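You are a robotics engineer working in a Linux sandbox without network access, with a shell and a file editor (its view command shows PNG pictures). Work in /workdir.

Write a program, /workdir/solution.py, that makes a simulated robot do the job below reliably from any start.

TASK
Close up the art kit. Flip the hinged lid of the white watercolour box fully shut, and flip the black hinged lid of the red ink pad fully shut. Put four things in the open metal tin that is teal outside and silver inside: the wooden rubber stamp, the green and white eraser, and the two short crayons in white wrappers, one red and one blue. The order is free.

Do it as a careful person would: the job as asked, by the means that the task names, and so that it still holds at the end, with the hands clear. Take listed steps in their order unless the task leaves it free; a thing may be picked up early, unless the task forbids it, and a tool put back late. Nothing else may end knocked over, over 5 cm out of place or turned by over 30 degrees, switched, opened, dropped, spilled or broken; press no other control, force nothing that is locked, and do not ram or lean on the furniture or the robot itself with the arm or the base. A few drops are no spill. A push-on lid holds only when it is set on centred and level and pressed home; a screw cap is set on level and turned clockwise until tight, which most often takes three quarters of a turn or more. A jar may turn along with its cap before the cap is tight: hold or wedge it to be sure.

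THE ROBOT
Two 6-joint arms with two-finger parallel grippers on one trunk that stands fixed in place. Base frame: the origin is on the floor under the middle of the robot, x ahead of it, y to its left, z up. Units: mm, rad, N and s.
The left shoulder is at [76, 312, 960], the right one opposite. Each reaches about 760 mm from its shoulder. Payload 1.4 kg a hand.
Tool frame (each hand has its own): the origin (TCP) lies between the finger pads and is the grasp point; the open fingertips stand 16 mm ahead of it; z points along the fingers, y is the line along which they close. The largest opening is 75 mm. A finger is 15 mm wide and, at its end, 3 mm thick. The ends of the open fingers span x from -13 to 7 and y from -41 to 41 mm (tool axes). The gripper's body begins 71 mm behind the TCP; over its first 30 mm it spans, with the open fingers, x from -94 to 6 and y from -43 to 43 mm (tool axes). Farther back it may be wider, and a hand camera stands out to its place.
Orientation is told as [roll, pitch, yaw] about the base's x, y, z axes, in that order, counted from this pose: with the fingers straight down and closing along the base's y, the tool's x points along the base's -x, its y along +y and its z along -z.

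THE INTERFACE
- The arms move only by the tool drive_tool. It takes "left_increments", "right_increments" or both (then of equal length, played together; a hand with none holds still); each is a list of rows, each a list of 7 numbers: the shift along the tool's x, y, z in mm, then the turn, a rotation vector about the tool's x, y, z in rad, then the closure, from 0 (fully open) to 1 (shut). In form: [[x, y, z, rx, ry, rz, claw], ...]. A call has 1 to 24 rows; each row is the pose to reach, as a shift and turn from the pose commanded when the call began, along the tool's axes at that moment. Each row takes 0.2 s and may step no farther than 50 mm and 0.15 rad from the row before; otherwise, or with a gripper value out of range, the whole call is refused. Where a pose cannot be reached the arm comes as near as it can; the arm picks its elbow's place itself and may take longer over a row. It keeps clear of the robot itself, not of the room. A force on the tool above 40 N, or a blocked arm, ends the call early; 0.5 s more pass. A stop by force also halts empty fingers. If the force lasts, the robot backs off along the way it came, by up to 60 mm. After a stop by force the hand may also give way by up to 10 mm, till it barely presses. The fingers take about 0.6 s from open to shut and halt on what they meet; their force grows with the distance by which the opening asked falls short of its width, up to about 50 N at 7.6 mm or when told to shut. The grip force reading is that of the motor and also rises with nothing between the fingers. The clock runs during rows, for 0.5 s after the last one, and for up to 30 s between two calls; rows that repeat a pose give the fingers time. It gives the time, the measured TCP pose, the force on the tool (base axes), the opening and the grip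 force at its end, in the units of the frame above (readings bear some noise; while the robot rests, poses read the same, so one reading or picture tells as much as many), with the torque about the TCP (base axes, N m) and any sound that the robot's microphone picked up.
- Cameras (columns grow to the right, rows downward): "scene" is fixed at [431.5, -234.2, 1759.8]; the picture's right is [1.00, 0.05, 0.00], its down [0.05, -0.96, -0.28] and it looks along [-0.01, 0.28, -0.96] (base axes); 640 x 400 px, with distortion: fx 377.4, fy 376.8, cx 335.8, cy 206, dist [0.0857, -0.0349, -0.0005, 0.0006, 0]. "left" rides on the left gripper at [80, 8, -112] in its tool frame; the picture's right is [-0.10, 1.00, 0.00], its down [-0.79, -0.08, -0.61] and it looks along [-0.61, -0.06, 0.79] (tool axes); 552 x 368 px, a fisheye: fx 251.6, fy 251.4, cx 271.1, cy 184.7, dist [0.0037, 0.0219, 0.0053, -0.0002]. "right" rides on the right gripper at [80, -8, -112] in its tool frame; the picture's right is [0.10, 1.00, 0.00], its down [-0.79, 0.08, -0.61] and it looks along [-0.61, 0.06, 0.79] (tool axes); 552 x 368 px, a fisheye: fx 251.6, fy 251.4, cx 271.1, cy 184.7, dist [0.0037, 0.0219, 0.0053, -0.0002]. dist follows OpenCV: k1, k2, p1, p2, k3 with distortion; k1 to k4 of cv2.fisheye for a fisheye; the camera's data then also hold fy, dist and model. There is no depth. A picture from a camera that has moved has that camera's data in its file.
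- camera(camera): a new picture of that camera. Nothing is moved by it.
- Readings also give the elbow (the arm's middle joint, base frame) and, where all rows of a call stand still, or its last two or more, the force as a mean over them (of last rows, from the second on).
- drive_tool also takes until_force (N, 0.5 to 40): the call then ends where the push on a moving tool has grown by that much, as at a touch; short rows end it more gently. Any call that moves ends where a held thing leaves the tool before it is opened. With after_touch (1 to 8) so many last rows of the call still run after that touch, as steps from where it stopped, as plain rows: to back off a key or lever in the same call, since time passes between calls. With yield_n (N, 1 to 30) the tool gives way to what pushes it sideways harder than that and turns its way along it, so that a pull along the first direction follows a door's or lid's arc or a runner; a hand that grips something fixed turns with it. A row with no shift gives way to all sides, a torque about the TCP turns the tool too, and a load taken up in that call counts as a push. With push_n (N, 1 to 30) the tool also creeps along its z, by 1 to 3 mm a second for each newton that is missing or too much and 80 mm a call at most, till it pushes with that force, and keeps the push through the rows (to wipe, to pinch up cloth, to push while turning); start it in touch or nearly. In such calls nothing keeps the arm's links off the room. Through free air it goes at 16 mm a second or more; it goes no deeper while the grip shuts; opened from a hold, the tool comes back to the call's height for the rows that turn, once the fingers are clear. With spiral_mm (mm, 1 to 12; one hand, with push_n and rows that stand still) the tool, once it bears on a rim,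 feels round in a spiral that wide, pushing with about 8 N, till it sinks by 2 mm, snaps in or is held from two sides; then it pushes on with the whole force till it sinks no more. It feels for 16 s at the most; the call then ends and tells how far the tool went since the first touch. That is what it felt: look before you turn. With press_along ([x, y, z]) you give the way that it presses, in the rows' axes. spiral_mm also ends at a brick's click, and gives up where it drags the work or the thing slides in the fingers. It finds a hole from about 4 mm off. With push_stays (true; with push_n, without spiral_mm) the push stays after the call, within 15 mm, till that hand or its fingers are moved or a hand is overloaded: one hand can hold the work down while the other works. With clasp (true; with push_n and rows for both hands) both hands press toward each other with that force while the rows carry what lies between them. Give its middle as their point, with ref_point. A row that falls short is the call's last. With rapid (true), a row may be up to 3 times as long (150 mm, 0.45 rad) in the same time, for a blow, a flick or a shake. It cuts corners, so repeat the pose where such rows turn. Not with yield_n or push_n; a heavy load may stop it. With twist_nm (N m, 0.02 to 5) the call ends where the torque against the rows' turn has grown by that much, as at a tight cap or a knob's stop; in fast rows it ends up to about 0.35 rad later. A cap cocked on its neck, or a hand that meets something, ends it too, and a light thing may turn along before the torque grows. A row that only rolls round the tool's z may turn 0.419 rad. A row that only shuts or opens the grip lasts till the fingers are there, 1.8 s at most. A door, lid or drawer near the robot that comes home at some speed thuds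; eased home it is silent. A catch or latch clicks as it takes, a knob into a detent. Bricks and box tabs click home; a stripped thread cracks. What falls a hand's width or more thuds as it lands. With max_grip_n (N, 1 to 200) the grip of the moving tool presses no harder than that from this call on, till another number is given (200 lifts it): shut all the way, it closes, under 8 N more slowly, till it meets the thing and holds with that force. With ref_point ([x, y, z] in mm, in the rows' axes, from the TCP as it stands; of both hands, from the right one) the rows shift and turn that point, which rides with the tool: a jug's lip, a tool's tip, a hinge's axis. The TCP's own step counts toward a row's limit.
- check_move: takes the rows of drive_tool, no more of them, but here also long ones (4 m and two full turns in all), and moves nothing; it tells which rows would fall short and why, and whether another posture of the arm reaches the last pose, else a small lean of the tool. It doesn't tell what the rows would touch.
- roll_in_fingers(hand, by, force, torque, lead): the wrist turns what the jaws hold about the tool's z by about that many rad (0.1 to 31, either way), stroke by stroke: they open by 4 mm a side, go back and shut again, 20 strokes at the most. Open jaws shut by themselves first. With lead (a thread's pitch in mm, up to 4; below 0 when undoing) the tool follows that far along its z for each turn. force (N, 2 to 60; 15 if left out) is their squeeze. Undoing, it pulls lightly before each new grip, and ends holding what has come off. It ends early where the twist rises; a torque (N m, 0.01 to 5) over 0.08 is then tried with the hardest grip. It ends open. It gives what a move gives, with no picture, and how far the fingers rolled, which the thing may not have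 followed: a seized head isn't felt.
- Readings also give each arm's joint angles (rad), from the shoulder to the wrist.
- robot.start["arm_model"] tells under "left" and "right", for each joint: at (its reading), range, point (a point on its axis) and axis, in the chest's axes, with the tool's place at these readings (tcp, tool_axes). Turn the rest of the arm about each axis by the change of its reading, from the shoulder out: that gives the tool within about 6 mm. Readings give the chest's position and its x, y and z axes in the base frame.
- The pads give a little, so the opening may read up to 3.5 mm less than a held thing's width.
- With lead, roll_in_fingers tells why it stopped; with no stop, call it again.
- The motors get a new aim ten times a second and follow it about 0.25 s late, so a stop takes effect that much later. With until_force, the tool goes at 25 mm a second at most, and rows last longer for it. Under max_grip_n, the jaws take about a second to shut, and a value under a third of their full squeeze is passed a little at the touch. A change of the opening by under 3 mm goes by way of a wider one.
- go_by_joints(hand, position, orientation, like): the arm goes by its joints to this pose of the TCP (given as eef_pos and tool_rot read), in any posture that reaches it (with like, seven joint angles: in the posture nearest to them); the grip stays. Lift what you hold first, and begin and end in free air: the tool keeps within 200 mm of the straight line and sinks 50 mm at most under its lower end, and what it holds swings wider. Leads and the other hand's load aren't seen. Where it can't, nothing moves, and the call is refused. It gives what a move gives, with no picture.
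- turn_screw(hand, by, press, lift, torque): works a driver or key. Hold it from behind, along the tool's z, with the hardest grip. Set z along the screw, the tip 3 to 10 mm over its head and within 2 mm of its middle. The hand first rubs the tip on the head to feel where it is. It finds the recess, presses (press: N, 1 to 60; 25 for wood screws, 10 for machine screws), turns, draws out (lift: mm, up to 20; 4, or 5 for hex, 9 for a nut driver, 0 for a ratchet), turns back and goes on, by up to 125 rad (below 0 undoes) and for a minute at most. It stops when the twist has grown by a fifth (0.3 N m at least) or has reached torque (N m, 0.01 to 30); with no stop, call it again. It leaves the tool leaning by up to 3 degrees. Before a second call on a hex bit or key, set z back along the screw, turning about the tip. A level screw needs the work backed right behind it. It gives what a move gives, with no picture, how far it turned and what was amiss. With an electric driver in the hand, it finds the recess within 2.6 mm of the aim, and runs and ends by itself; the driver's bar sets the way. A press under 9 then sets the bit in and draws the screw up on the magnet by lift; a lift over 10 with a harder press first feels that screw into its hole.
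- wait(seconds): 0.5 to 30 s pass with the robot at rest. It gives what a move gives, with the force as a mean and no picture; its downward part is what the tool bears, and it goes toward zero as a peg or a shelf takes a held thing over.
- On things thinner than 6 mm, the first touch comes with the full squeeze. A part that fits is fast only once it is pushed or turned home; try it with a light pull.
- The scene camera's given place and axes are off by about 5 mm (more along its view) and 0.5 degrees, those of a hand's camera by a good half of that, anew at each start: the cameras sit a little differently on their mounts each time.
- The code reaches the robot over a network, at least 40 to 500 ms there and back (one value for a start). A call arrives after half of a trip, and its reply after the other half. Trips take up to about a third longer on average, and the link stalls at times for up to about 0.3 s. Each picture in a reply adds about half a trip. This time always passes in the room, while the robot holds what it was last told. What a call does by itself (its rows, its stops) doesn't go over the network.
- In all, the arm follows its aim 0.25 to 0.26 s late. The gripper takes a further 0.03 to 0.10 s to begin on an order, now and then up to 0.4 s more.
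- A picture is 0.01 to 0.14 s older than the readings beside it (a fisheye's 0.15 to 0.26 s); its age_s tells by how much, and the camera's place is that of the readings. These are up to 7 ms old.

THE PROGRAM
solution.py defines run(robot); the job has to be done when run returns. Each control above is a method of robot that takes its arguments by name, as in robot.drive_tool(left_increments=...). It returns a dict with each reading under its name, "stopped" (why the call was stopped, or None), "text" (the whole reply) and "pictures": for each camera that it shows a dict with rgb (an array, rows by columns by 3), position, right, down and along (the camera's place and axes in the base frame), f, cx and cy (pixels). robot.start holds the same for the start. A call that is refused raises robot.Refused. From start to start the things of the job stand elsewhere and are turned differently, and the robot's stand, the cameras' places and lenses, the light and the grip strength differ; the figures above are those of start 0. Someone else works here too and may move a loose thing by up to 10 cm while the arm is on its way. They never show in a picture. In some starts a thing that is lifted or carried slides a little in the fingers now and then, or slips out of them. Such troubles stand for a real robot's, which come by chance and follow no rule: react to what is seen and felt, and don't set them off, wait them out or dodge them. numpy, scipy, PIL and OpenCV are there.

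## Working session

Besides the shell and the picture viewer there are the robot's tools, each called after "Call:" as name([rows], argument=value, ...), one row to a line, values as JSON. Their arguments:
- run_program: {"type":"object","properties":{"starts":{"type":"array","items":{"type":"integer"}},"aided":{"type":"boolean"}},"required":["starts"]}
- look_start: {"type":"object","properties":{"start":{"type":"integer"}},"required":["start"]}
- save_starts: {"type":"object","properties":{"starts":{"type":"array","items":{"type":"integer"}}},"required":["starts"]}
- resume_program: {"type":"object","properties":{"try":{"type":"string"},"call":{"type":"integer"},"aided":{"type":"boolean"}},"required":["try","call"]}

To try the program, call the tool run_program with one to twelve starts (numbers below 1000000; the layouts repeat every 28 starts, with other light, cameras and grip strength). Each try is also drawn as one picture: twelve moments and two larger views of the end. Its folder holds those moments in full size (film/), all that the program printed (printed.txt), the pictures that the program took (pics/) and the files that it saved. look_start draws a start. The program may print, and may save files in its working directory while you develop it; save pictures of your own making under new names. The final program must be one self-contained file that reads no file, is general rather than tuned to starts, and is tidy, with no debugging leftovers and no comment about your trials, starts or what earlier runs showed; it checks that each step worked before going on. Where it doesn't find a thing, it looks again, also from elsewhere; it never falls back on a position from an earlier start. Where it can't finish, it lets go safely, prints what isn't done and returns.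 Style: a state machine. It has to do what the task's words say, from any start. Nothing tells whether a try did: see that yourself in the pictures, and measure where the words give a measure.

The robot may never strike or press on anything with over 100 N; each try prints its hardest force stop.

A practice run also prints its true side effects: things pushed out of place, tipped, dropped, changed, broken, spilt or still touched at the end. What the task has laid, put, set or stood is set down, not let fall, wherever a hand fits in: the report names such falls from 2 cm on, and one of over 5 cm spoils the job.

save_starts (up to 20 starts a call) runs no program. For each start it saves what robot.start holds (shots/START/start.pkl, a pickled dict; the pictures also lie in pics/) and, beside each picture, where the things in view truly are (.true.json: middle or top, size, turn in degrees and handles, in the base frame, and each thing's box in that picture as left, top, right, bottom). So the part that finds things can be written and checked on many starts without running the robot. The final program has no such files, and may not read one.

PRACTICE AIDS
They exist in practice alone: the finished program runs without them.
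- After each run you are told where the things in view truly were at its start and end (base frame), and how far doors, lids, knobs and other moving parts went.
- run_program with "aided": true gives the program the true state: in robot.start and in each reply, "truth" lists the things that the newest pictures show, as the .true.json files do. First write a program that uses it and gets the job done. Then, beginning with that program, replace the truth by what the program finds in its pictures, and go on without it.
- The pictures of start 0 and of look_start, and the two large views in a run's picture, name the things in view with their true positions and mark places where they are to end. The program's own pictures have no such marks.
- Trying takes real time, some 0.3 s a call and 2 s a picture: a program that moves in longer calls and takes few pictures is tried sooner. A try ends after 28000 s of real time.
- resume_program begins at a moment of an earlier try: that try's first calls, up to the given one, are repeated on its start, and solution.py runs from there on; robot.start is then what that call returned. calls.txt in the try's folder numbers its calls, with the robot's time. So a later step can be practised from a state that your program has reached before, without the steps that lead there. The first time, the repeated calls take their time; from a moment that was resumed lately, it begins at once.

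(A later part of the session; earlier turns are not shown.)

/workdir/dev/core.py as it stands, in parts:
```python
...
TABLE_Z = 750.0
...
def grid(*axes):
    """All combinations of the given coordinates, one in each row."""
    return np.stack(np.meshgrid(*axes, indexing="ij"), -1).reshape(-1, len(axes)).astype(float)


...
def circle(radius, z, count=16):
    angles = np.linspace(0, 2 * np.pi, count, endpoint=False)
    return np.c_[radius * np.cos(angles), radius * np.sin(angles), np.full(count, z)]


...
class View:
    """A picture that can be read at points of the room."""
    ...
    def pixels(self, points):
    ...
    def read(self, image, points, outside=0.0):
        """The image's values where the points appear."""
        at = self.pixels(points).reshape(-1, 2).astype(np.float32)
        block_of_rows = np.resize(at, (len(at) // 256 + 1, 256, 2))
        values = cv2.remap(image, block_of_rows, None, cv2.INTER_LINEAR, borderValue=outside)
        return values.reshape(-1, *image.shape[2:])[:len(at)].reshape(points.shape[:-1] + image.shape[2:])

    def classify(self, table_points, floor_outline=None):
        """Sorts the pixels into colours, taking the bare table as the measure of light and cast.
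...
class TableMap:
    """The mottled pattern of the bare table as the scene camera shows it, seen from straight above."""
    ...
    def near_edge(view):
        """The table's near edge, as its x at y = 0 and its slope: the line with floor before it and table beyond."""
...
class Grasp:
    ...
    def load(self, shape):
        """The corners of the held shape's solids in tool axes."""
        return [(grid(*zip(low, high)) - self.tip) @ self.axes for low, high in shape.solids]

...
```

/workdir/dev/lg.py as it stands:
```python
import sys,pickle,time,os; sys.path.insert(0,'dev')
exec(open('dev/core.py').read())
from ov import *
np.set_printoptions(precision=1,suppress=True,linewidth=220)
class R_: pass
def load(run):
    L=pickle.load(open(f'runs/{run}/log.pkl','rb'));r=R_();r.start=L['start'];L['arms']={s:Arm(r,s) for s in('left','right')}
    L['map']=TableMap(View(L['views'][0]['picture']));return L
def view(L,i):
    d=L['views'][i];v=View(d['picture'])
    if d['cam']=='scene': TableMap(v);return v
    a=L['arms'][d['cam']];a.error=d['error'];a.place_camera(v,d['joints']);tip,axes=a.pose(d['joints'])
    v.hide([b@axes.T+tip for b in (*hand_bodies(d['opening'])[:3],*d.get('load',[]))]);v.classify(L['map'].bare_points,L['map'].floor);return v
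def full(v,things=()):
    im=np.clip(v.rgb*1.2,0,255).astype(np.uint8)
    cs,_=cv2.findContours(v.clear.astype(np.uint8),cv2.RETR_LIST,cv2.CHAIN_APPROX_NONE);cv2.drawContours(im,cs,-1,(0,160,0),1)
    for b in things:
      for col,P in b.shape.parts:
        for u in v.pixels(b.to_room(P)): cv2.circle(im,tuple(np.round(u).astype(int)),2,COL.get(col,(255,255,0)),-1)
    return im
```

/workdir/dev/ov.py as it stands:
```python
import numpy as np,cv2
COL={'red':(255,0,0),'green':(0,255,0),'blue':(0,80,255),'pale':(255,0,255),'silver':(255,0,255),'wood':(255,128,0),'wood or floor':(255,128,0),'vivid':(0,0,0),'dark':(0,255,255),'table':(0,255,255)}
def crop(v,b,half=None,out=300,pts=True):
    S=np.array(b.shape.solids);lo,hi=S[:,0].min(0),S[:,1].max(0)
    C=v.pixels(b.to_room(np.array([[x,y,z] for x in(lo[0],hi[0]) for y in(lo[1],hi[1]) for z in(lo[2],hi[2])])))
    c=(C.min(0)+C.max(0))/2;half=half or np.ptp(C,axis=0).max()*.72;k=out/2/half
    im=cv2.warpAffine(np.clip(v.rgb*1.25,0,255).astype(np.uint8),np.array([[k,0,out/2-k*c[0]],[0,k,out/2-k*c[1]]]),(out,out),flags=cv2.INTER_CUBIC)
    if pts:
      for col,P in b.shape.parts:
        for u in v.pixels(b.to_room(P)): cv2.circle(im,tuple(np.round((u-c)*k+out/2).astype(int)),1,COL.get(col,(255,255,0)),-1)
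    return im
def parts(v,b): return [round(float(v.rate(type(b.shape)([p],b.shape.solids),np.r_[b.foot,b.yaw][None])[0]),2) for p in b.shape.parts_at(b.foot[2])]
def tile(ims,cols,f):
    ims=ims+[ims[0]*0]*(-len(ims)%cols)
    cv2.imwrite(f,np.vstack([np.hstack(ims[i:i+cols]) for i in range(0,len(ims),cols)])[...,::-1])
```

```bash
cd /workdir && cat src/e_job.py
```

```text
# ------------------------------------------------------------------------------ state machine

MAX_ATTEMPTS, MAX_RIGHTING_ATTEMPTS = 14, 11
MAX_SETBACKS = 25
SEARCH_POINTS = np.array([(420, 30), (420, 230), (420, 440), (570, 420), (570, 230), (540, 30)])


class Job:
    """The state machine. Each state is a method that does its step, checks it and returns the next state."""

    def __init__(self, robot):
        self.robot = robot
        self.arms = [Arm(robot, "left"), Arm(robot, "right")]
        self.map = None
        self.known, self.doubted = {}, {name: [] for name in SHAPES}
        self.shut, self.pushed, self.turned_back = set(), set(), set()
        self.attempts, self.setbacks = dict.fromkeys(JOBS, 0), 0
        self.name = self.arm = self.grasp = self.rolled = self.sweep = self.target = None

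    def run(self):
        state = self.survey
        while state:
            try:
                state = state()
            except (Setback, self.robot.Refused) as setback:
                print(f"{self.name}: {setback}")
                self.setbacks += 1
                state = self.recover if self.setbacks <= MAX_SETBACKS else self.finish

    # What is known

    def in_tin_at(self, place):
        return TIN in self.known and bool(np.all(np.abs(self.known[TIN].to_own(place.foot)[:2]) < TIN_INSIDE))

    def in_tin(self, name):
        return name in self.known and self.in_tin_at(self.known[name])

    def needs_righting(self, name):
        return bool(self.known[name].shape.roll) and self.attempts[name] <= MAX_RIGHTING_ATTEMPTS

    def is_done(self, name):
        return name in self.shut if name in SHUT_SHAPES else self.in_tin(name) and not self.needs_righting(name)

    def missing(self):
        needed = [self.name] if self.name in SHUT_SHAPES else [TIN, self.name]
        return [name for name in needed if name not in self.known]

    def obstacles(self):
        return [thing for name, thing in self.known.items() if name != self.name]

    def destinations(self):
        """Where the job's thing may be set down: in the tin, or on open table if it has to be rolled first."""
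        if self.needs_righting(self.name):
            return roll_destinations(self.arm, self.known[self.name].shape, self.obstacles(), self.map)
        floor = grid(np.linspace(-75, 75, 11), np.linspace(-60, 60, 9), TIN_FLOOR)
        return dict.fromkeys(self.known[TIN].yaw + YAWS, self.known[TIN].to_room(floor))

    def note(self, name, place):
        """Notes where a thing is; what lies in the tin moves with it."""
        if name == TIN and TIN in self.known:
            before = self.known[TIN]
            turn = (place.yaw - before.yaw + np.pi / 2) % np.pi - np.pi / 2
            for thing in [self.known[other] for other in JOBS if self.in_tin(other)]:
                thing.foot, thing.yaw = place.foot + turned(thing.foot - before.foot, turn), thing.yaw + turn
        self.known[name] = place

    def surfaces(self, name, step):
        """The spots on which the named thing may rest, surface by surface. The colours in an open box
        pass for the loose things, so it is searched only when all else has failed."""
        table = grid(*(np.arange(low, high, step) for low, high in WORK_AREA), TABLE_Z)
        raised = []
        for base in (TIN, *SHUT_SHAPES) if name in LOOSE_THINGS else ():
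            if base in self.known:
                corner = np.r_[TIN_INSIDE, TIN_FLOOR] if base == TIN else self.known[base].shape.solids[0][1]
                covered = np.all(np.abs(self.known[base].to_own(table)[:, :2]) < corner[:2], axis=1)
                if base == TIN or base in self.shut or self.attempts[name] > MAX_ATTEMPTS / 2:
                    raised.append(table[covered] + corner[2] * UP)
                table = table[~covered]
        return [table[self.map.inside(table) > -45], *raised]

    def sight(self, view, name, around=None, radius=180, loyalty=0.02):
        """Where the view shows the thing, or None. Its last known place and way of resting win a near tie."""
        last, fits = self.known.get(name), []
        stay = last and last.shape in SHAPES[name] and view.refine(last.shape, np.r_[last.foot, last.yaw])
        if stay and stay.score > PERFECT:
            return stay
        for shape in SHAPES[name]:
            for spots in self.surfaces(name, shape.step):
                if around is not None:
                    spots = spots[np.linalg.norm(spots[:, :2] - around[:2], axis=1) < radius]
                fits += view.search(shape, spots)
        usual = stay.shape if stay else SHAPES[name][0]
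        best = max(filter(None, [stay, *fits]), default=None,
                   key=lambda fit: fit.score + loyalty * (fit is stay) + 0.04 * (fit.shape is usual))
        return best if best and best.score >= FOUND else None

    def read_scene(self, view):
        """Brings what is known up to date with a scene picture. Things in the tin are hard to see from afar,
        so only a clear sight undoes a job, and what turns up in there is left for a hand camera to find."""
        for name in (TIN, *JOBS):
            if name != TIN and self.is_done(name):
                place = self.sight(view, name, self.known[name].foot)
                if place and place.score > CERTAIN:
                    self.shut.discard(name)
                    self.note(name, place)
                continue
            place = self.sight(view, name)
            doubted = place and any(np.linalg.norm(place.foot - foot) < 20 for foot in self.doubted[name])
            if place and not doubted and not (name in LOOSE_THINGS and self.in_tin_at(place)):
                self.note(name, place)
            elif name not in self.pushed:
                self.known.pop(name, None)

    def plan(self):
        thing, obstacles = self.known[self.name], self.obstacles()
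        if self.name in SHUT_SHAPES:
            self.sweep = plan_sweep(self.arm, thing, obstacles)
            return self.sweep is not None
        if self.needs_righting(self.name) and can_roll(self.arm, thing, obstacles, self.map):
            self.grasp, self.rolled = roll_grasps(thing.shape)
        else:
            self.grasp, self.target = plan_grasp(self.arm, thing, self.destinations(), obstacles, self.map)
            self.rolled = None
        return self.grasp is not None

    def check_place(self, view):
        """Finds the job's thing in a hand picture and plans anew; tells whether it is about where it was."""
        before = self.known[self.name]
        after = self.sight(view, self.name, before.foot)
        if not (after and (after.score > LIKELY or self.in_tin_at(after))) and self.name not in self.pushed:
            self.doubted[self.name].append(before.foot)
            raise Setback("not where it was thought to be")
        after = self.known[self.name] = after or before
        shift, turn = np.linalg.norm(after.foot - before.foot), after.yaw - before.yaw
        if after.shape is before.shape and shift < 5 and np.cos(turn) > 0.995:
            return True
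        if not self.plan():
            raise Setback("cannot be reached as it lies")
        return shift < 15 and np.cos(turn) ** 2 > 0.9

    def look_from(self, tip, axes, opening=None):
        self.arm.rise(TRAVEL_Z - 10)
        self.arm.move((tip, axes), opening=opening)
        return self.arm.look(self.map)

    def look_at(self, point, axes, opening=None):
        """Backs the hand off from the point along the fingers, to travel height, and looks."""
        return self.look_from(point - axes[:, 2] * (point[2] - TRAVEL_Z) / axes[2, 2], axes, opening)

    def touch_tolerance(self):
        """How far off its height a touch may come. A hand can be off for good, so this grows with each attempt."""
        return 10 + 2 * self.attempts[self.name]

    def holds(self):
        return abs(self.arm.opening - self.grasp.width) < 5.5

    def put_back(self):
        tip, axes = self.grasp.on(self.known[self.name])
        for _ in range(3):
            with suppress(Setback):
                if np.linalg.norm(self.arm.pose()[0][:2] - tip[:2]) > 20:
                    self.arm.rise(TRAVEL_Z, pace=18)
                    self.arm.move((np.r_[tip[:2], TRAVEL_Z], axes), pace=22)
                self.arm.touch_down(tip, axes)
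                return

    def let_go(self, opening):
        """Takes the weight of the hand off the thing, opens the fingers and draws them out."""
        tip, axes = self.arm.pose(self.arm.aim)
        self.arm.move((tip + self.arm.shortfall() * UP, axes), pace=6)
        self.arm.set_fingers(opening)
        self.arm.load = []
        self.arm.rise(self.arm.pose()[0][2] + 35, pace=12)

    # States

    def survey(self):
        """With the arms out of the way, finds everything in the scene picture and takes up the next job."""
        for arm in self.arms:
            arm.park()
        view = View(self.robot.camera(camera="scene")["pictures"]["scene"])
        first, self.map = self.map is None, TableMap(view)
        if first:
            for arm in self.arms:
                arm.look(self.map, self.robot.start["pictures"][arm.side], arm.calibrated_at)
        self.read_scene(view)
        self.map.tin = self.known.get(TIN)
        left = [name for name in JOBS if not self.is_done(name) and self.attempts[name] < MAX_ATTEMPTS]
        if not left:
            return self.finish
        self.name = min(left, key=lambda name: self.attempts[name] // 3)
        self.attempts[self.name] += 1
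        return self.search if self.missing() else self.choose

    def search(self):
        """Looks into the tin and over the table with the hand cameras for what the scene picture misses."""
        for self.arm in self.arms[::-1] if self.arm is self.arms[1] else self.arms:
            side = np.sign(self.arm.pivots[0, 1])
            points = np.c_[SEARCH_POINTS * [1, side], np.full(len(SEARCH_POINTS), TRAVEL_Z + 30)]
            poses = [(point, attitude(self.arm.bearing(point), -0.2)) for point in points]
            if self.name in LOOSE_THINGS and TIN in self.known:
                inside = self.known[TIN].foot + grid([-35, 35], 45 * side, 0)
                poses[:0] = [pose for point in inside for pose in plan_views(self.arm, point, self.known[TIN])[:3:2]]
            for tip, axes in poses:
                view = self.look_from(tip, axes, FULL_OPENING)
                for name in self.missing():
                    place = self.sight(view, name, tip, radius=260)
                    if place and place.score > SURE:
                        self.note(name, place)
                        self.doubted[name].clear()
                if not self.missing():
                    self.arm.park()
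                    return self.survey if self.is_done(self.name) else self.choose
            self.arm.park()
        self.attempts[self.name] += 2
        raise Setback("not seen")

    def choose(self):
        """Gives the job to the nearer arm that can do it."""
        foot = self.known[self.name].foot
        for self.arm in sorted(self.arms, key=lambda arm: arm.radius(foot)):
            if self.plan():
                return self.view_box if self.name in SHUT_SHAPES else self.view_thing
        self.doubted[self.name].append(foot)
        raise Setback("out of both arms' reach")

    def view_box(self):
        """Looks at the open box from close by, until it is where the last look had it."""
        for _ in range(3):
            if self.check_place(self.look_at(self.known[self.name].foot, self.sweep[1], 0)):
                return self.flip_lid
        raise Setback("does not stay in place")

    def flip_lid(self):
        """Pushes the lid along its arc with the shut fingers and presses it home."""
        path, axes = self.sweep
        self.pushed.add(self.name)
        self.arm.move((np.r_[path[0, :2], TRAVEL_Z], axes), (path[0] + 25 * UP, axes), pace=20)
        self.arm.move((path[0], axes), pace=10)
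        if self.arm.shortfall() > 9:
            raise Setback("the fingers did not get behind the lid")
        self.arm.move(*[(tip, axes) for tip in path[1:-2]], pace=8)
        height = self.arm.touch_down(path[-1], axes)
        self.arm.rise(path[-1, 2] + 30, pace=12)
        if abs(height) > self.touch_tolerance():
            raise Setback(f"the fingers came to rest {height:.0f} mm from the shut lid's height")
        return self.check_lid

    def check_lid(self):
        """A shut lid hides all the colour in the box."""
        box = self.known[self.name]
        view = self.look_at(box.foot, self.sweep[1])
        shut = Placed(SHUT_SHAPES[self.name], box.foot, box.yaw)
        half_x, half_y, _ = shut.shape.solids[0][1]
        tray = box.to_room(grid(np.linspace(8 - half_x, half_x - 8, 20), np.linspace(5 - half_y, half_y - 5, 12), 12))
        if np.mean(view.read(view.colours["vivid"], tray) > 0.6) > 0.08:
            raise Setback("its colours still show")
        self.known[self.name] = shut
        self.shut.add(self.name)
        return self.survey

    def view_thing(self):
        """Looks at the thing from travel height and again from just above, until both looks agree."""
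        for _ in range(4):
            tip, axes = self.grasp.on(self.known[self.name])
            if not self.check_place(self.look_at(tip, axes, self.grasp.opening)):
                continue
            if self.is_done(self.name):
                return self.survey
            tip, axes = self.grasp.on(self.known[self.name])
            self.arm.move((np.r_[tip[:2], TRAVEL_Z], axes), (tip + 55 * UP, axes), opening=self.grasp.opening, pace=22)
            if self.check_place(self.arm.look(self.map)):
                if np.linalg.norm(turn_between(axes, self.grasp.on(self.known[self.name])[1])) < 0.35:
                    return self.grip
        raise Setback("does not stay in place")

    def grip(self):
        """Lowers the fingers round the thing, shuts them and lifts it."""
        thing = self.known[self.name]
        tip, axes = self.grasp.on(thing)
        self.arm.move((tip + 42 * UP, axes), opening=self.grasp.opening, pace=14)
        if len(self.grasp.lowest_ends()):
            height = self.arm.touch_down(tip, axes)
        else:
            self.arm.move((tip, axes), pace=10)
            height = self.arm.shortfall()
        if height > self.touch_tolerance():
            raise Setback("the fingers met something on their way down")
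        self.arm.set_fingers(0)
        if not self.holds():
            raise Setback(f"the fingers shut to {self.arm.opening:.0f} mm")
        self.arm.load = self.grasp.load(thing.shape)
        self.arm.rise(tip[2] + 25, pace=10)
        self.arm.rise(tip[2] + 45 if self.rolled else TRAVEL_Z, pace=18)
        if not self.holds():
            raise Setback("slipped from the fingers")
        return self.roll if self.rolled else self.carry

    def roll(self):
        """Turns a tipped thing over and sets it down where it lay; the next survey sees how it has settled."""
        tip, axes = self.rolled.on(self.known[self.name])
        self.arm.move((tip + 40 * UP, axes), pace=14)
        self.arm.touch_down(tip, axes)
        self.let_go(self.rolled.opening)
        del self.known[self.name]
        return self.survey

    def carry(self):
        """Takes the thing over its new place, and makes sure that the tin is still where it was.
        If no table shows from there, the hand takes its bearings from a little way back."""
        tip, axes = self.grasp.on(self.target)
        back = self.arm.pose()[0][:2] - tip[:2]
        for spot in (tip[:2], tip[:2] + 110 * back / max(np.linalg.norm(back), 110)):
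            self.arm.move((np.r_[spot, TRAVEL_Z], axes), pace=22)
            if not self.holds():
                raise Setback("slipped from the fingers")
            view = self.arm.look(self.map)
            if view.located:
                break
        if not view.shows_rim(self.known[TIN]) and self.name not in self.turned_back:
            self.turned_back.add(self.name)
            raise Setback("the tin seems to have moved")
        return self.set_down

    def set_down(self):
        """Lowers the thing until it rests, and lets go."""
        tip, axes = self.grasp.on(self.target)
        self.arm.move((np.r_[tip[:2], TRAVEL_Z], axes), (tip + 40 * UP, axes), pace=16)
        if self.arm.shortfall() > 10 or self.arm.touch_down(tip, axes) > 22:
            raise Setback("met something on the way down")
        self.known[self.name] = self.target
        self.let_go(self.grasp.release().opening)
        return self.check_tin if self.in_tin(self.name) else self.survey

    def check_tin(self):
        """Sees that the thing lies in the tin, if need be from several sides."""
        for pose in plan_views(self.arm, self.target.foot, self.known[TIN])[:4]:
            place = self.sight(self.look_from(*pose, FULL_OPENING), self.name, self.target.foot, 110, loyalty=0.05)
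            if place and (self.in_tin_at(place) or place.score > SURE):
                self.note(self.name, place)
                return self.survey
        del self.known[self.name]
        raise Setback("not seen in the tin")

    def recover(self):
        """After a setback: lets go of what is still gripped, where it was taken from, and starts afresh."""
        arm = self.arm
        if arm and self.grasp and arm.asked_opening == 0 and arm.opening > 2.5:
            opening = min(max(self.grasp.opening, arm.opening + 10), FULL_OPENING)
            if arm.load:
                self.put_back()
                self.let_go(opening)
            else:
                arm.set_fingers(opening)
        for arm in self.arms:
            arm.load = []
        return self.survey if self.setbacks < MAX_SETBACKS else self.finish

    def finish(self):
        """Takes the hands clear and tells how the job stands."""
        for arm in self.arms:
            with suppress(Setback, self.robot.Refused):
                arm.park()
        faults = [f"the {name} is not shut" for name in SHUT_SHAPES if name not in self.shut]
        for name in LOOSE_THINGS:
            if not self.in_tin(name):
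                faults.append(f"the {name} is not in the tin")
            elif self.known[name].shape.roll:
                faults.append(f"the {name} lies tipped over")
        print("Not done: " + "; ".join(faults) if faults else "Both lids are shut and all four things are in the tin.")
        return None


def run(robot):
    Job(robot).run()
```

View /workdir/dev/m1.png

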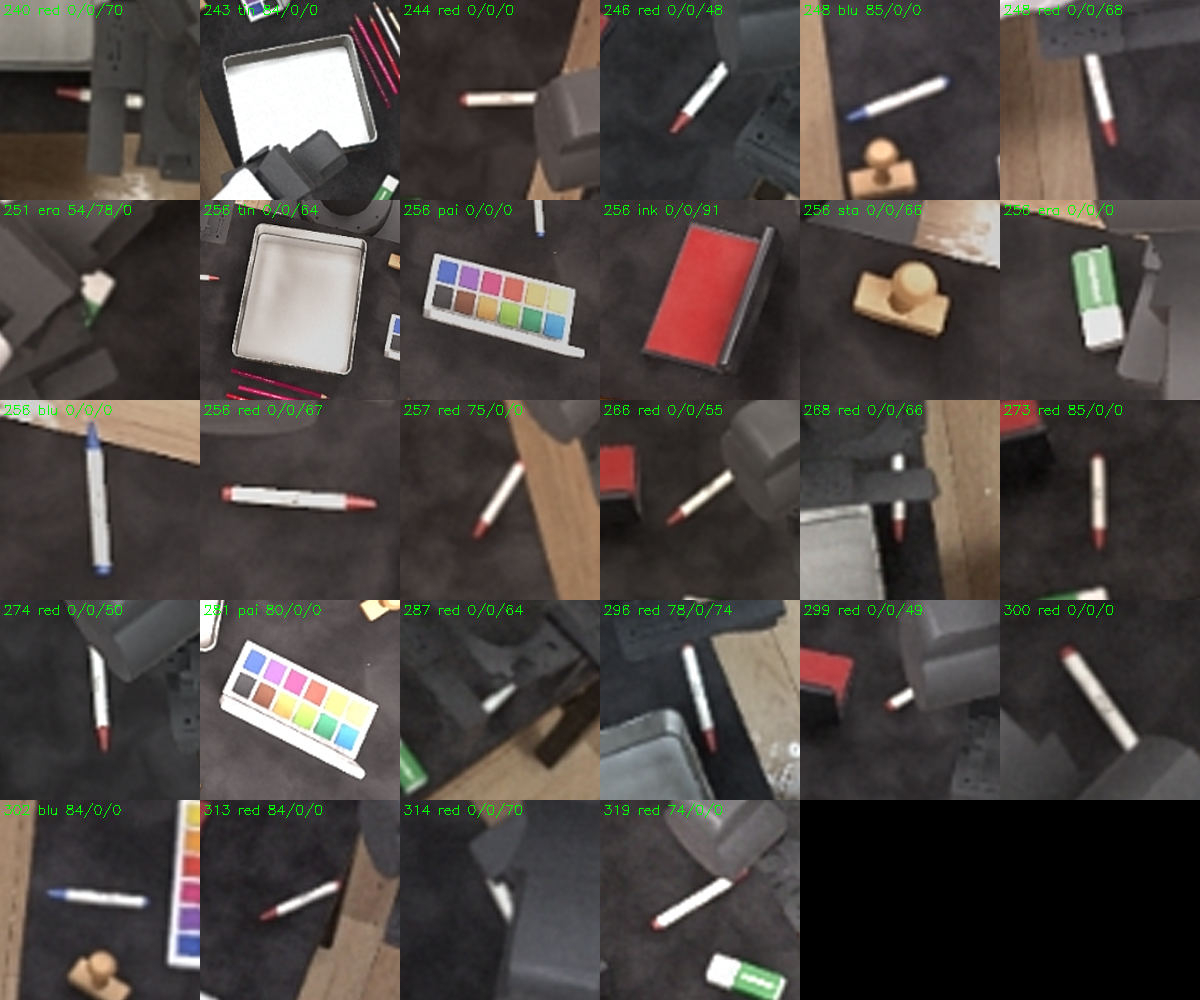

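```bash
cd /workdir && grep -h 'edge 358' dev/c1.txt dev/c2.txt; ls shots/256 shots/256/pics; cat dev/sc1.py
```

```text
259 edge 358 0.001 tin 90/0/0 pai 98/0/0 ink 96/0/0 sta 98/85/61 era 99/97/0 blu 100/0/0 red 99/0/0
shots/256:
pics
start.pkl

shots/256/pics:
000_left.json
000_left.png
000_left.true.json
000_right.json
000_right.png
000_right.true.json
000_scene.json
000_scene.png
000_scene.true.json
# sc1.py starts... : scene detection against the truth; score of the true fit and of the best false one
from lg import *
import json
TN={TIN:'pencil tin',PAINT_BOX:'box of watercolours',INK_PAD:'ink pad',STAMP:'rubber stamp',ERASER:'eraser',BLUE_CRAYON:'crayon',RED_CRAYON:'crayon'}
for s in sys.argv[1:]:
    r=R_();r.start=pickle.load(open(f'shots/{s}/start.pkl','rb'));job=Job(r)
    T=json.load(open(f'shots/{s}/pics/000_scene.true.json'));T=T if isinstance(T,list) else T['things']
    v=View(r.start['pictures']['scene']);job.map=TableMap(v);o=[];off=None
    for name in (TIN,PAINT_BOX,INK_PAD,*LOOSE_THINGS):
        fits=[(k,f) for k,sh in enumerate(SHAPES[name]) for sp in job.surfaces(name,sh.step) for f in v.search(sh,sp)]
        c=[x for x in T if x['name']==TN[name] and 'centre' in x]
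        if name==BLUE_CRAYON: c=[x for x in c if x['centre'][1]>100]
        if name==RED_CRAYON: c=[x for x in c if x['centre'][1]<100]
        d=lambda f:np.linalg.norm(f.foot[:2]-c[0]['centre'][:2]-(0 if off is None else off)) if c else 999
        ok=lambda k,f:k==0 and d(f)<(40 if off is None else 18) and abs(np.cos(f.yaw-np.radians(c[0]['yaw'])))>.9
        true=max([f.score for k,f in fits if ok(k,f)],default=0)
        near=max([f.score for k,f in fits if not ok(k,f) and d(f)<45],default=0)
        far=max([f.score for k,f in fits if d(f)>=45],default=0)
        best=max(fits,key=lambda kf:kf[1].score+.04*(kf[0]==0),default=None)
        if best and best[1].score>=FOUND: job.known[name]=best[1]
        if name==TIN and best and c: off=best[1].foot[:2]-c[0]['centre'][:2]
        flag='' if best and ok(*best) and true>=.85 else ('!' if c else '?')
        o.append(f"{flag}{name[:3]} {100*true:.0f}/{100*near:.0f}/{100*far:.0f}")
    print(s,f'edge {job.map.edge[0]-(0 if off is None else off[0]):.0f} {job.map.edge[1]:.3f}',' '.join(o),flush=True)
```

View /workdir/shots/256/pics/000_scene.png

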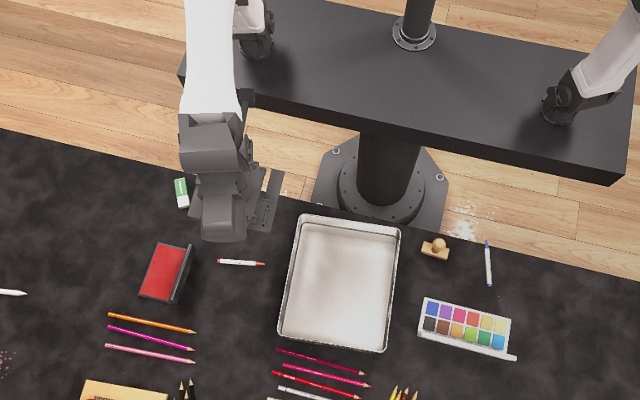

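```bash
cd /workdir && cat shots/256/pics/000_scene.json; echo; python3 - <<'E'
import json,glob,numpy as np
rows=[]
for f in sorted(glob.glob('shots/*/pics/000_scene.json'),key=lambda f:int(f.split('/')[1])):
    j=json.load(open(f)); rows.append((int(f.split('/')[1]),*np.round(j['position']),*np.round(j['along'],2),*np.round(j['right'],2),round(j['f'])))
a=np.array(rows)
print(len(a))
for r in rows:
    if r[7]<0.9 and abs(r[8])<0.7 or r[3]<1500: print(r)
print(a.min(0),a.max(0))
import collections
print(collections.Counter((round(np.degrees(np.arctan2(r[8],r[7]))/30)*30) for r in rows))
E
```

```text
{"position": [654.6, 19.0, 1788.1], "right": [-0.2483, 0.9687, 0.0], "down": [0.9182, 0.2353, -0.3186], "along": [-0.3087, -0.0791, -0.9479], "f": 540.9, "cx": 335.8, "cy": 206.0, "fy": 540.1, "dist": [0.0857, -0.0349, -0.0005, 0.0006, 0], "model": "radial", "age_s": 0.076}
148
(3, np.float64(470.0), np.float64(397.0), np.float64(1757.0), np.float64(-0.08), np.float64(-0.34), np.float64(-0.94), np.float64(-0.97), np.float64(0.24), np.float64(0.0), 394)
(4, np.float64(163.0), np.float64(-344.0), np.float64(2121.0), np.float64(0.16), np.float64(0.26), np.float64(-0.95), np.float64(0.84), np.float64(-0.54), np.float64(0.0), 541)
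(5, np.float64(427.0), np.float64(254.0), np.float64(1831.0), np.float64(0.05), np.float64(-0.2), np.float64(-0.98), np.float64(-0.96), np.float64(-0.27), np.float64(0.0), 351)
(6, np.float64(189.0), np.float64(405.0), np.float64(1772.0), np.float64(0.23), np.float64(-0.34), np.float64(-0.91), np.float64(-0.83), np.float64(-0.56), np.float64(0.0), 417)
(8, np.float64(403.0), np.float64(241.0), np.float64(1818.0), np.float64(0.1), np.float64(-0.23), np.float64(-0.97), np.float64(-0.92), np.float64(-0.4), np.float64(0.0), 394)
(9, np.float64(433.0), np.float64(192.0), np.float64(1832.0), np.float64(-0.01), np.float64(-0.12), np.float64(-0.99), np.float64(-1.0), np.float64(0.08), np.float64(0.0), 376)
(11, np.float64(521.0), np.float64(79.0), np.float64(1831.0), np.float64(-0.07), np.float64(-0.11), np.float64(-0.99), np.float64(-0.84), np.float64(0.54), np.float64(0.0), 455)
(14, np.float64(364.0), np.float64(364.0), np.float64(1792.0), np.float64(0.03), np.float64(-0.31), np.float64(-0.95), np.float64(-1.0), np.float64(-0.1), np.float64(0.0), 354)
(15, np.float64(336.0), np.float64(331.0), np.float64(1808.0), np.float64(0.15), np.float64(-0.3), np.float64(-0.94), np.float64(-0.89), np.float64(-0.45), np.float64(0.0), 377)
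(16, np.float64(360.0), np.float64(336.0), np.float64(1799.0), np.float64(-0.04), np.float64(-0.29), np.float64(-0.96), np.float64(-0.99), np.float64(0.15), np.float64(0.0), 408)
(18, np.float64(222.0), np.float64(356.0), np.float64(1766.0), np.float64(0.28), np.float64(-0.3), np.float64(-0.91), np.float64(-0.73), np.float64(-0.68), np.float64(0.0), 448)
(19, np.float64(468.0), np.float64(94.0), np.float64(1837.0), np.float64(-0.01), np.float64(-0.07), np.float64(-1.0), np.float64(-0.99), np.float64(0.11), np.float64(0.0), 374)
(21, np.float64(400.0), np.float64(481.0), np.float64(2112.0), np.float64(-0.01), np.float64(-0.34), np.float64(-0.94), np.float64(-1.0), np.float64(0.02), np.float64(0.0), 506)
(22, np.float64(357.0), np.float64(208.0), np.float64(1799.0), np.float64(0.13), np.float64(-0.19), np.float64(-0.97), np.float64(-0.82), np.float64(-0.57), np.float64(0.0), 431)
(23, np.float64(423.0), np.float64(395.0), np.float64(1758.0), np.float64(-0.03), np.float64(-0.33), np.float64(-0.94), np.float64(-1.0), np.float64(0.08), np.float64(0.0), 396)
(25, np.float64(542.0), np.float64(355.0), np.float64(1778.0), np.float64(-0.14), np.float64(-0.3), np.float64(-0.94), np.float64(-0.91), np.float64(0.41), np.float64(0.0), 398)
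(26, np.float64(610.0), np.float64(153.0), np.float64(1804.0), np.float64(-0.16), np.float64(-0.2), np.float64(-0.97), np.float64(-0.77), np.float64(0.63), np.float64(0.0), 506)
(27, np.float64(316.0), np.float64(317.0), np.float64(2151.0), np.float64(0.08), np.float64(-0.2), np.float64(-0.98), np.float64(-0.93), np.float64(-0.38), np.float64(0.0), 492)
(62, np.float64(556.0), np.float64(349.0), np.float64(1765.0), np.float64(-0.21), np.float64(-0.3), np.float64(-0.93), np.float64(-0.81), np.float64(0.58), np.float64(0.0), 442)
(200, np.float64(559.0), np.float64(226.0), np.float64(1794.0), np.float64(-0.16), np.float64(-0.23), np.float64(-0.96), np.float64(-0.82), np.float64(0.57), np.float64(0.0), 541)
(201, np.float64(406.0), np.float64(336.0), np.float64(1811.0), np.float64(0.08), np.float64(-0.27), np.float64(-0.96), np.float64(-0.96), np.float64(-0.27), np.float64(0.0), 344)
(202, np.float64(313.0), np.float64(575.0), np.float64(2091.0), np.float64(0.05), np.float64(-0.39), np.float64(-0.92), np.float64(-0.99), np.float64(-0.13), np.float64(0.0), 541)
(203, np.float64(479.0), np.float64(188.0), np.float64(1817.0), np.float64(-0.06), np.float64(-0.21), np.float64(-0.98), np.float64(-0.96), np.float64(0.27), np.float64(0.0), 472)
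(204, np.float64(539.0), np.float64(329.0), np.float64(1790.0), np.float64(-0.11), np.float64(-0.29), np.float64(-0.95), np.float64(-0.94), np.float64(0.34), np.float64(0.0), 417)
(206, np.float64(321.0), np.float64(367.0), np.float64(1757.0), np.float64(0.16), np.float64(-0.34), np.float64(-0.93), np.float64(-0.91), np.float64(-0.41), np.float64(0.0), 415)
(207, np.float64(440.0), np.float64(253.0), np.float64(1809.0), np.float64(-0.05), np.float64(-0.28), np.float64(-0.96), np.float64(-0.99), np.float64(0.17), np.float64(0.0), 445)
(209, np.float64(308.0), np.float64(258.0), np.float64(1803.0), np.float64(0.16), np.float64(-0.27), np.float64(-0.95), np.float64(-0.87), np.float64(-0.5), np.float64(0.0), 415)
(210, np.float64(434.0), np.float64(115.0), np.float64(1839.0), np.float64(-0.0), np.float64(-0.08), np.float64(-1.0), np.float64(-1.0), np.float64(0.06), np.float64(0.0), 369)
(211, np.float64(532.0), np.float64(276.0), np.float64(1822.0), np.float64(-0.07), np.float64(-0.2), np.float64(-0.98), np.float64(-0.95), np.float64(0.31), np.float64(0.0), 364)
(212, np.float64(295.0), np.float64(394.0), np.float64(2147.0), np.float64(0.04), np.float64(-0.27), np.float64(-0.96), np.float64(-0.99), np.float64(-0.15), np.float64(0.0), 537)
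(214, np.float64(429.0), np.float64(340.0), np.float64(1786.0), np.float64(-0.05), np.float64(-0.29), np.float64(-0.95), np.float64(-0.98), np.float64(0.18), np.float64(0.0), 477)
(216, np.float64(496.0), np.float64(172.0), np.float64(1824.0), np.float64(-0.0), np.float64(-0.16), np.float64(-0.99), np.float64(-1.0), np.float64(0.02), np.float64(0.0), 372)
(218, np.float64(382.0), np.float64(209.0), np.float64(1801.0), np.float64(0.07), np.float64(-0.2), np.float64(-0.98), np.float64(-0.95), np.float64(-0.31), np.float64(0.0), 429)
(219, np.float64(407.0), np.float64(408.0), np.float64(1758.0), np.float64(0.01), np.float64(-0.35), np.float64(-0.94), np.float64(-1.0), np.float64(-0.03), np.float64(0.0), 386)
(220, np.float64(617.0), np.float64(391.0), np.float64(2115.0), np.float64(-0.17), np.float64(-0.23), np.float64(-0.96), np.float64(-0.82), np.float64(0.58), np.float64(0.0), 541)
(221, np.float64(451.0), np.float64(357.0), np.float64(1785.0), np.float64(-0.07), np.float64(-0.29), np.float64(-0.95), np.float64(-0.97), np.float64(0.23), np.float64(0.0), 378)
(222, np.float64(502.0), np.float64(125.0), np.float64(1829.0), np.float64(-0.05), np.float64(-0.16), np.float64(-0.99), np.float64(-0.96), np.float64(0.29), np.float64(0.0), 464)
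(223, np.float64(604.0), np.float64(282.0), np.float64(1778.0), np.float64(-0.17), np.float64(-0.27), np.float64(-0.95), np.float64(-0.84), np.float64(0.54), np.float64(0.0), 409)
(224, np.float64(348.0), np.float64(422.0), np.float64(1758.0), np.float64(0.07), np.float64(-0.39), np.float64(-0.92), np.float64(-0.98), np.float64(-0.18), np.float64(0.0), 418)
(226, np.float64(414.0), np.float64(393.0), np.float64(1781.0), np.float64(-0.02), np.float64(-0.36), np.float64(-0.93), np.float64(-1.0), np.float64(0.06), np.float64(0.0), 403)
(227, np.float64(347.0), np.float64(398.0), np.float64(1760.0), np.float64(0.07), np.float64(-0.36), np.float64(-0.93), np.float64(-0.98), np.float64(-0.2), np.float64(0.0), 361)
(229, np.float64(490.0), np.float64(396.0), np.float64(1792.0), np.float64(-0.06), np.float64(-0.3), np.float64(-0.95), np.float64(-0.98), np.float64(0.18), np.float64(0.0), 353)
(230, np.float64(364.0), np.float64(445.0), np.float64(1763.0), np.float64(0.01), np.float64(-0.39), np.float64(-0.92), np.float64(-1.0), np.float64(-0.02), np.float64(0.0), 414)
(231, np.float64(519.0), np.float64(323.0), np.float64(1769.0), np.float64(-0.11), np.float64(-0.35), np.float64(-0.93), np.float64(-0.95), np.float64(0.3), np.float64(0.0), 462)
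(233, np.float64(347.0), np.float64(478.0), np.float64(2117.0), np.float64(0.1), np.float64(-0.31), np.float64(-0.94), np.float64(-0.95), np.float64(-0.3), np.float64(0.0), 489)
(236, np.float64(448.0), np.float64(-27.0), np.float64(1832.0), np.float64(-0.05), np.float64(0.07), np.float64(-1.0), np.float64(0.79), np.float64(0.61), np.float64(0.0), 309)
(241, np.float64(277.0), np.float64(394.0), np.float64(1785.0), np.float64(0.16), np.float64(-0.33), np.float64(-0.93), np.float64(-0.9), np.float64(-0.44), np.float64(0.0), 351)
(244, np.float64(418.0), np.float64(190.0), np.float64(1824.0), np.float64(0.05), np.float64(-0.18), np.float64(-0.98), np.float64(-0.96), np.float64(-0.27), np.float64(0.0), 380)
(246, np.float64(273.0), np.float64(369.0), np.float64(1754.0), np.float64(0.22), np.float64(-0.36), np.float64(-0.9), np.float64(-0.85), np.float64(-0.52), np.float64(0.0), 465)
(247, np.float64(474.0), np.float64(263.0), np.float64(1793.0), np.float64(-0.06), np.float64(-0.18), np.float64(-0.98), np.float64(-0.95), np.float64(0.31), np.float64(0.0), 442)
(250, np.float64(467.0), np.float64(273.0), np.float64(1804.0), np.float64(-0.08), np.float64(-0.3), np.float64(-0.95), np.float64(-0.96), np.float64(0.27), np.float64(0.0), 500)
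(255, np.float64(535.0), np.float64(197.0), np.float64(2162.0), np.float64(-0.08), np.float64(-0.14), np.float64(-0.99), np.float64(-0.87), np.float64(0.5), np.float64(0.0), 541)
(257, np.float64(521.0), np.float64(364.0), np.float64(1802.0), np.float64(-0.07), np.float64(-0.27), np.float64(-0.96), np.float64(-0.97), np.float64(0.25), np.float64(0.0), 359)
(259, np.float64(576.0), np.float64(208.0), np.float64(1796.0), np.float64(-0.14), np.float64(-0.24), np.float64(-0.96), np.float64(-0.87), np.float64(0.5), np.float64(0.0), 513)
(260, np.float64(487.0), np.float64(133.0), np.float64(1833.0), np.float64(-0.01), np.float64(-0.11), np.float64(-0.99), np.float64(-1.0), np.float64(0.08), np.float64(0.0), 420)
(261, np.float64(442.0), np.float64(260.0), np.float64(1820.0), np.float64(-0.03), np.float64(-0.18), np.float64(-0.98), np.float64(-0.99), np.float64(0.14), np.float64(0.0), 375)
(263, np.float64(566.0), np.float64(163.0), np.float64(1817.0), np.float64(-0.12), np.float64(-0.18), np.float64(-0.98), np.float64(-0.83), np.float64(0.56), np.float64(0.0), 526)
(264, np.float64(631.0), np.float64(182.0), np.float64(1783.0), np.float64(-0.19), np.float64(-0.22), np.float64(-0.96), np.float64(-0.76), np.float64(0.65), np.float64(0.0), 421)
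(266, np.float64(385.0), np.float64(284.0), np.float64(1816.0), np.float64(-0.02), np.float64(-0.21), np.float64(-0.98), np.float64(-1.0), np.float64(0.08), np.float64(0.0), 370)
(267, np.float64(389.0), np.float64(153.0), np.float64(1839.0), np.float64(0.12), np.float64(-0.13), np.float64(-0.98), np.float64(-0.74), np.float64(-0.67), np.float64(0.0), 397)
(268, np.float64(335.0), np.float64(182.0), np.float64(1833.0), np.float64(-0.02), np.float64(-0.14), np.float64(-0.99), np.float64(-0.99), np.float64(0.13), np.float64(0.0), 389)
(269, np.float64(567.0), np.float64(490.0), np.float64(2117.0), np.float64(-0.11), np.float64(-0.29), np.float64(-0.95), np.float64(-0.94), np.float64(0.34), np.float64(0.0), 541)
(271, np.float64(570.0), np.float64(104.0), np.float64(1824.0), np.float64(-0.11), np.float64(-0.14), np.float64(-0.98), np.float64(-0.77), np.float64(0.64), np.float64(0.0), 504)
(272, np.float64(451.0), np.float64(190.0), np.float64(2176.0), np.float64(0.0), np.float64(-0.1), np.float64(-0.99), np.float64(-1.0), np.float64(-0.0), np.float64(0.0), 541)
(273, np.float64(499.0), np.float64(380.0), np.float64(1773.0), np.float64(-0.1), np.float64(-0.34), np.float64(-0.93), np.float64(-0.96), np.float64(0.29), np.float64(0.0), 394)
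(274, np.float64(444.0), np.float64(284.0), np.float64(1786.0), np.float64(-0.04), np.float64(-0.23), np.float64(-0.97), np.float64(-0.98), np.float64(0.18), np.float64(0.0), 447)
(277, np.float64(682.0), np.float64(286.0), np.float64(1764.0), np.float64(-0.23), np.float64(-0.25), np.float64(-0.94), np.float64(-0.73), np.float64(0.68), np.float64(0.0), 503)
(279, np.float64(467.0), np.float64(95.0), np.float64(1827.0), np.float64(-0.01), np.float64(-0.09), np.float64(-1.0), np.float64(-0.99), np.float64(0.13), np.float64(0.0), 344)
(282, np.float64(352.0), np.float64(439.0), np.float64(2134.0), np.float64(0.04), np.float64(-0.31), np.float64(-0.95), np.float64(-0.99), np.float64(-0.13), np.float64(0.0), 541)
(283, np.float64(425.0), np.float64(179.0), np.float64(1820.0), np.float64(-0.02), np.float64(-0.12), np.float64(-0.99), np.float64(-0.99), np.float64(0.16), np.float64(0.0), 398)
(286, np.float64(352.0), np.float64(418.0), np.float64(1777.0), np.float64(0.02), np.float64(-0.36), np.float64(-0.93), np.float64(-1.0), np.float64(-0.07), np.float64(0.0), 412)
(288, np.float64(457.0), np.float64(372.0), np.float64(1785.0), np.float64(-0.05), np.float64(-0.33), np.float64(-0.94), np.float64(-0.99), np.float64(0.14), np.float64(0.0), 406)
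(289, np.float64(586.0), np.float64(336.0), np.float64(1787.0), np.float64(-0.16), np.float64(-0.26), np.float64(-0.95), np.float64(-0.86), np.float64(0.51), np.float64(0.0), 394)
(290, np.float64(650.0), np.float64(305.0), np.float64(1749.0), np.float64(-0.2), np.float64(-0.26), np.float64(-0.94), np.float64(-0.8), np.float64(0.61), np.float64(0.0), 508)
(291, np.float64(456.0), np.float64(154.0), np.float64(1828.0), np.float64(-0.05), np.float64(-0.17), np.float64(-0.98), np.float64(-0.96), np.float64(0.28), np.float64(0.0), 480)
(293, np.float64(337.0), np.float64(226.0), np.float64(1812.0), np.float64(0.12), np.float64(-0.24), np.float64(-0.96), np.float64(-0.9), np.float64(-0.44), np.float64(0.0), 413)
(294, np.float64(378.0), np.float64(369.0), np.float64(1790.0), np.float64(-0.01), np.float64(-0.3), np.float64(-0.95), np.float64(-1.0), np.float64(0.02), np.float64(0.0), 360)
(295, np.float64(423.0), np.float64(199.0), np.float64(1841.0), np.float64(0.07), np.float64(-0.16), np.float64(-0.98), np.float64(-0.93), np.float64(-0.38), np.float64(0.0), 366)
(296, np.float64(476.0), np.float64(236.0), np.float64(1810.0), np.float64(-0.07), np.float64(-0.2), np.float64(-0.98), np.float64(-0.94), np.float64(0.35), np.float64(0.0), 426)
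(297, np.float64(448.0), np.float64(283.0), np.float64(1824.0), np.float64(-0.04), np.float64(-0.2), np.float64(-0.98), np.float64(-0.98), np.float64(0.19), np.float64(0.0), 378)
(298, np.float64(399.0), np.float64(377.0), np.float64(1775.0), np.float64(-0.03), np.float64(-0.34), np.float64(-0.94), np.float64(-1.0), np.float64(0.1), np.float64(0.0), 453)
(299, np.float64(349.0), np.float64(339.0), np.float64(1781.0), np.float64(0.08), np.float64(-0.36), np.float64(-0.93), np.float64(-0.98), np.float64(-0.22), np.float64(0.0), 385)
(301, np.float64(450.0), np.float64(149.0), np.float64(1838.0), np.float64(-0.04), np.float64(-0.14), np.float64(-0.99), np.float64(-0.96), np.float64(0.29), np.float64(0.0), 397)
(303, np.float64(466.0), np.float64(328.0), np.float64(1789.0), np.float64(-0.06), np.float64(-0.27), np.float64(-0.96), np.float64(-0.97), np.float64(0.23), np.float64(0.0), 401)
(305, np.float64(354.0), np.float64(416.0), np.float64(1768.0), np.float64(0.05), np.float64(-0.36), np.float64(-0.93), np.float64(-0.99), np.float64(-0.14), np.float64(0.0), 352)
(306, np.float64(576.0), np.float64(150.0), np.float64(2171.0), np.float64(-0.09), np.float64(-0.13), np.float64(-0.99), np.float64(-0.83), np.float64(0.55), np.float64(0.0), 541)
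(308, np.float64(388.0), np.float64(256.0), np.float64(1806.0), np.float64(-0.02), np.float64(-0.21), np.float64(-0.98), np.float64(-1.0), np.float64(0.08), np.float64(0.0), 440)
(310, np.float64(624.0), np.float64(213.0), np.float64(1798.0), np.float64(-0.2), np.float64(-0.22), np.float64(-0.95), np.float64(-0.74), np.float64(0.67), np.float64(0.0), 474)
(312, np.float64(402.0), np.float64(62.0), np.float64(1839.0), np.float64(-0.04), np.float64(-0.12), np.float64(-0.99), np.float64(-0.95), np.float64(0.32), np.float64(0.0), 403)
(313, np.float64(338.0), np.float64(432.0), np.float64(1770.0), np.float64(0.14), np.float64(-0.37), np.float64(-0.92), np.float64(-0.94), np.float64(-0.35), np.float64(0.0), 346)
(314, np.float64(406.0), np.float64(195.0), np.float64(1825.0), np.float64(-0.05), np.float64(-0.07), np.float64(-1.0), np.float64(-0.82), np.float64(0.58), np.float64(0.0), 491)
(315, np.float64(557.0), np.float64(275.0), np.float64(1781.0), np.float64(-0.13), np.float64(-0.3), np.float64(-0.95), np.float64(-0.92), np.float64(0.4), np.float64(0.0), 493)
(317, np.float64(509.0), np.float64(374.0), np.float64(1783.0), np.float64(-0.09), np.float64(-0.28), np.float64(-0.96), np.float64(-0.95), np.float64(0.32), np.float64(0.0), 382)
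(319, np.float64(623.0), np.float64(298.0), np.float64(2141.0), np.float64(-0.14), np.float64(-0.22), np.float64(-0.97), np.float64(-0.84), np.float64(0.54), np.float64(0.0), 541)
[ 0.000e+00  1.630e+02 -3.660e+02  1.749e+03 -3.300e-01 -3.900e-01
 -1.000e+00 -1.000e+00 -1.000e+00  0.000e+00  3.090e+02] [ 3.190e+02  7.080e+02  5.750e+02  2.176e+03  2.900e-01  2.800e-01
 -9.000e-01  1.000e+00  1.000e+00  4.000e-02  5.410e+02]
Counter({150: 34, 180: 27, 120: 20, -150: 19, 90: 14, -180: 12, 0: 9, -30: 3, -120: 3, -90: 3, 60: 2, 30: 2})
```

```bash
cd /workdir && cat > dev/ed1.py <<'E'
from lg import *
import json
ims=[]
for s in sys.argv[1:]:
    st=pickle.load(open(f'shots/{s}/start.pkl','rb'))
    v=View(st['pictures']['scene'])
    middle = grid(np.arange(420, 700, 6), np.arange(-500, 500, 6), TABLE_Z)
    v.classify(middle)
    e=TableMap.near_edge(v)
    rgb=v.rgb.astype(np.uint8).copy()
    line=grid(0,np.arange(-600,601,20),TABLE_Z); line[:,0]=e[0]+e[1]*line[:,1]
    for p in v.pixels(line): cv2.circle(rgb,(int(p[0]),int(p[1])),2,(0,255,0),-1)
    for x in (320,370,420):
        line[:,0]=x
        for p in v.pixels(line): cv2.circle(rgb,(int(p[0]),int(p[1])),1,(0,0,255),-1)
    c=np.dstack([v.colours['table'],v.colours['silver'],v.colours['wood']])*255
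    ims.append(np.hstack([rgb,c.astype(np.uint8)]))
    print(s,e, v.read(v.rgb,np.array([[250,400,750.],[250,-400,750],[500,0,750],[500,-400,750]])))
cv2.imwrite('dev/m2.png',np.vstack(ims)[...,::-1])
E
python3 dev/ed1.py 256 259
```

```text
256 [579.8  -0. ] [[185.2 150.3 118.1]
 [132.5 125.5 125.5]
 [213.4 208.2 204.2]
 [ 67.2  61.2  60.6]]
259 [364.2   0. ] [[191.9 153.4 120.3]
 [192.5 158.5 124.7]
 [ 40.3  37.   34.7]
 [ 43.7  39.6  37.6]]
```

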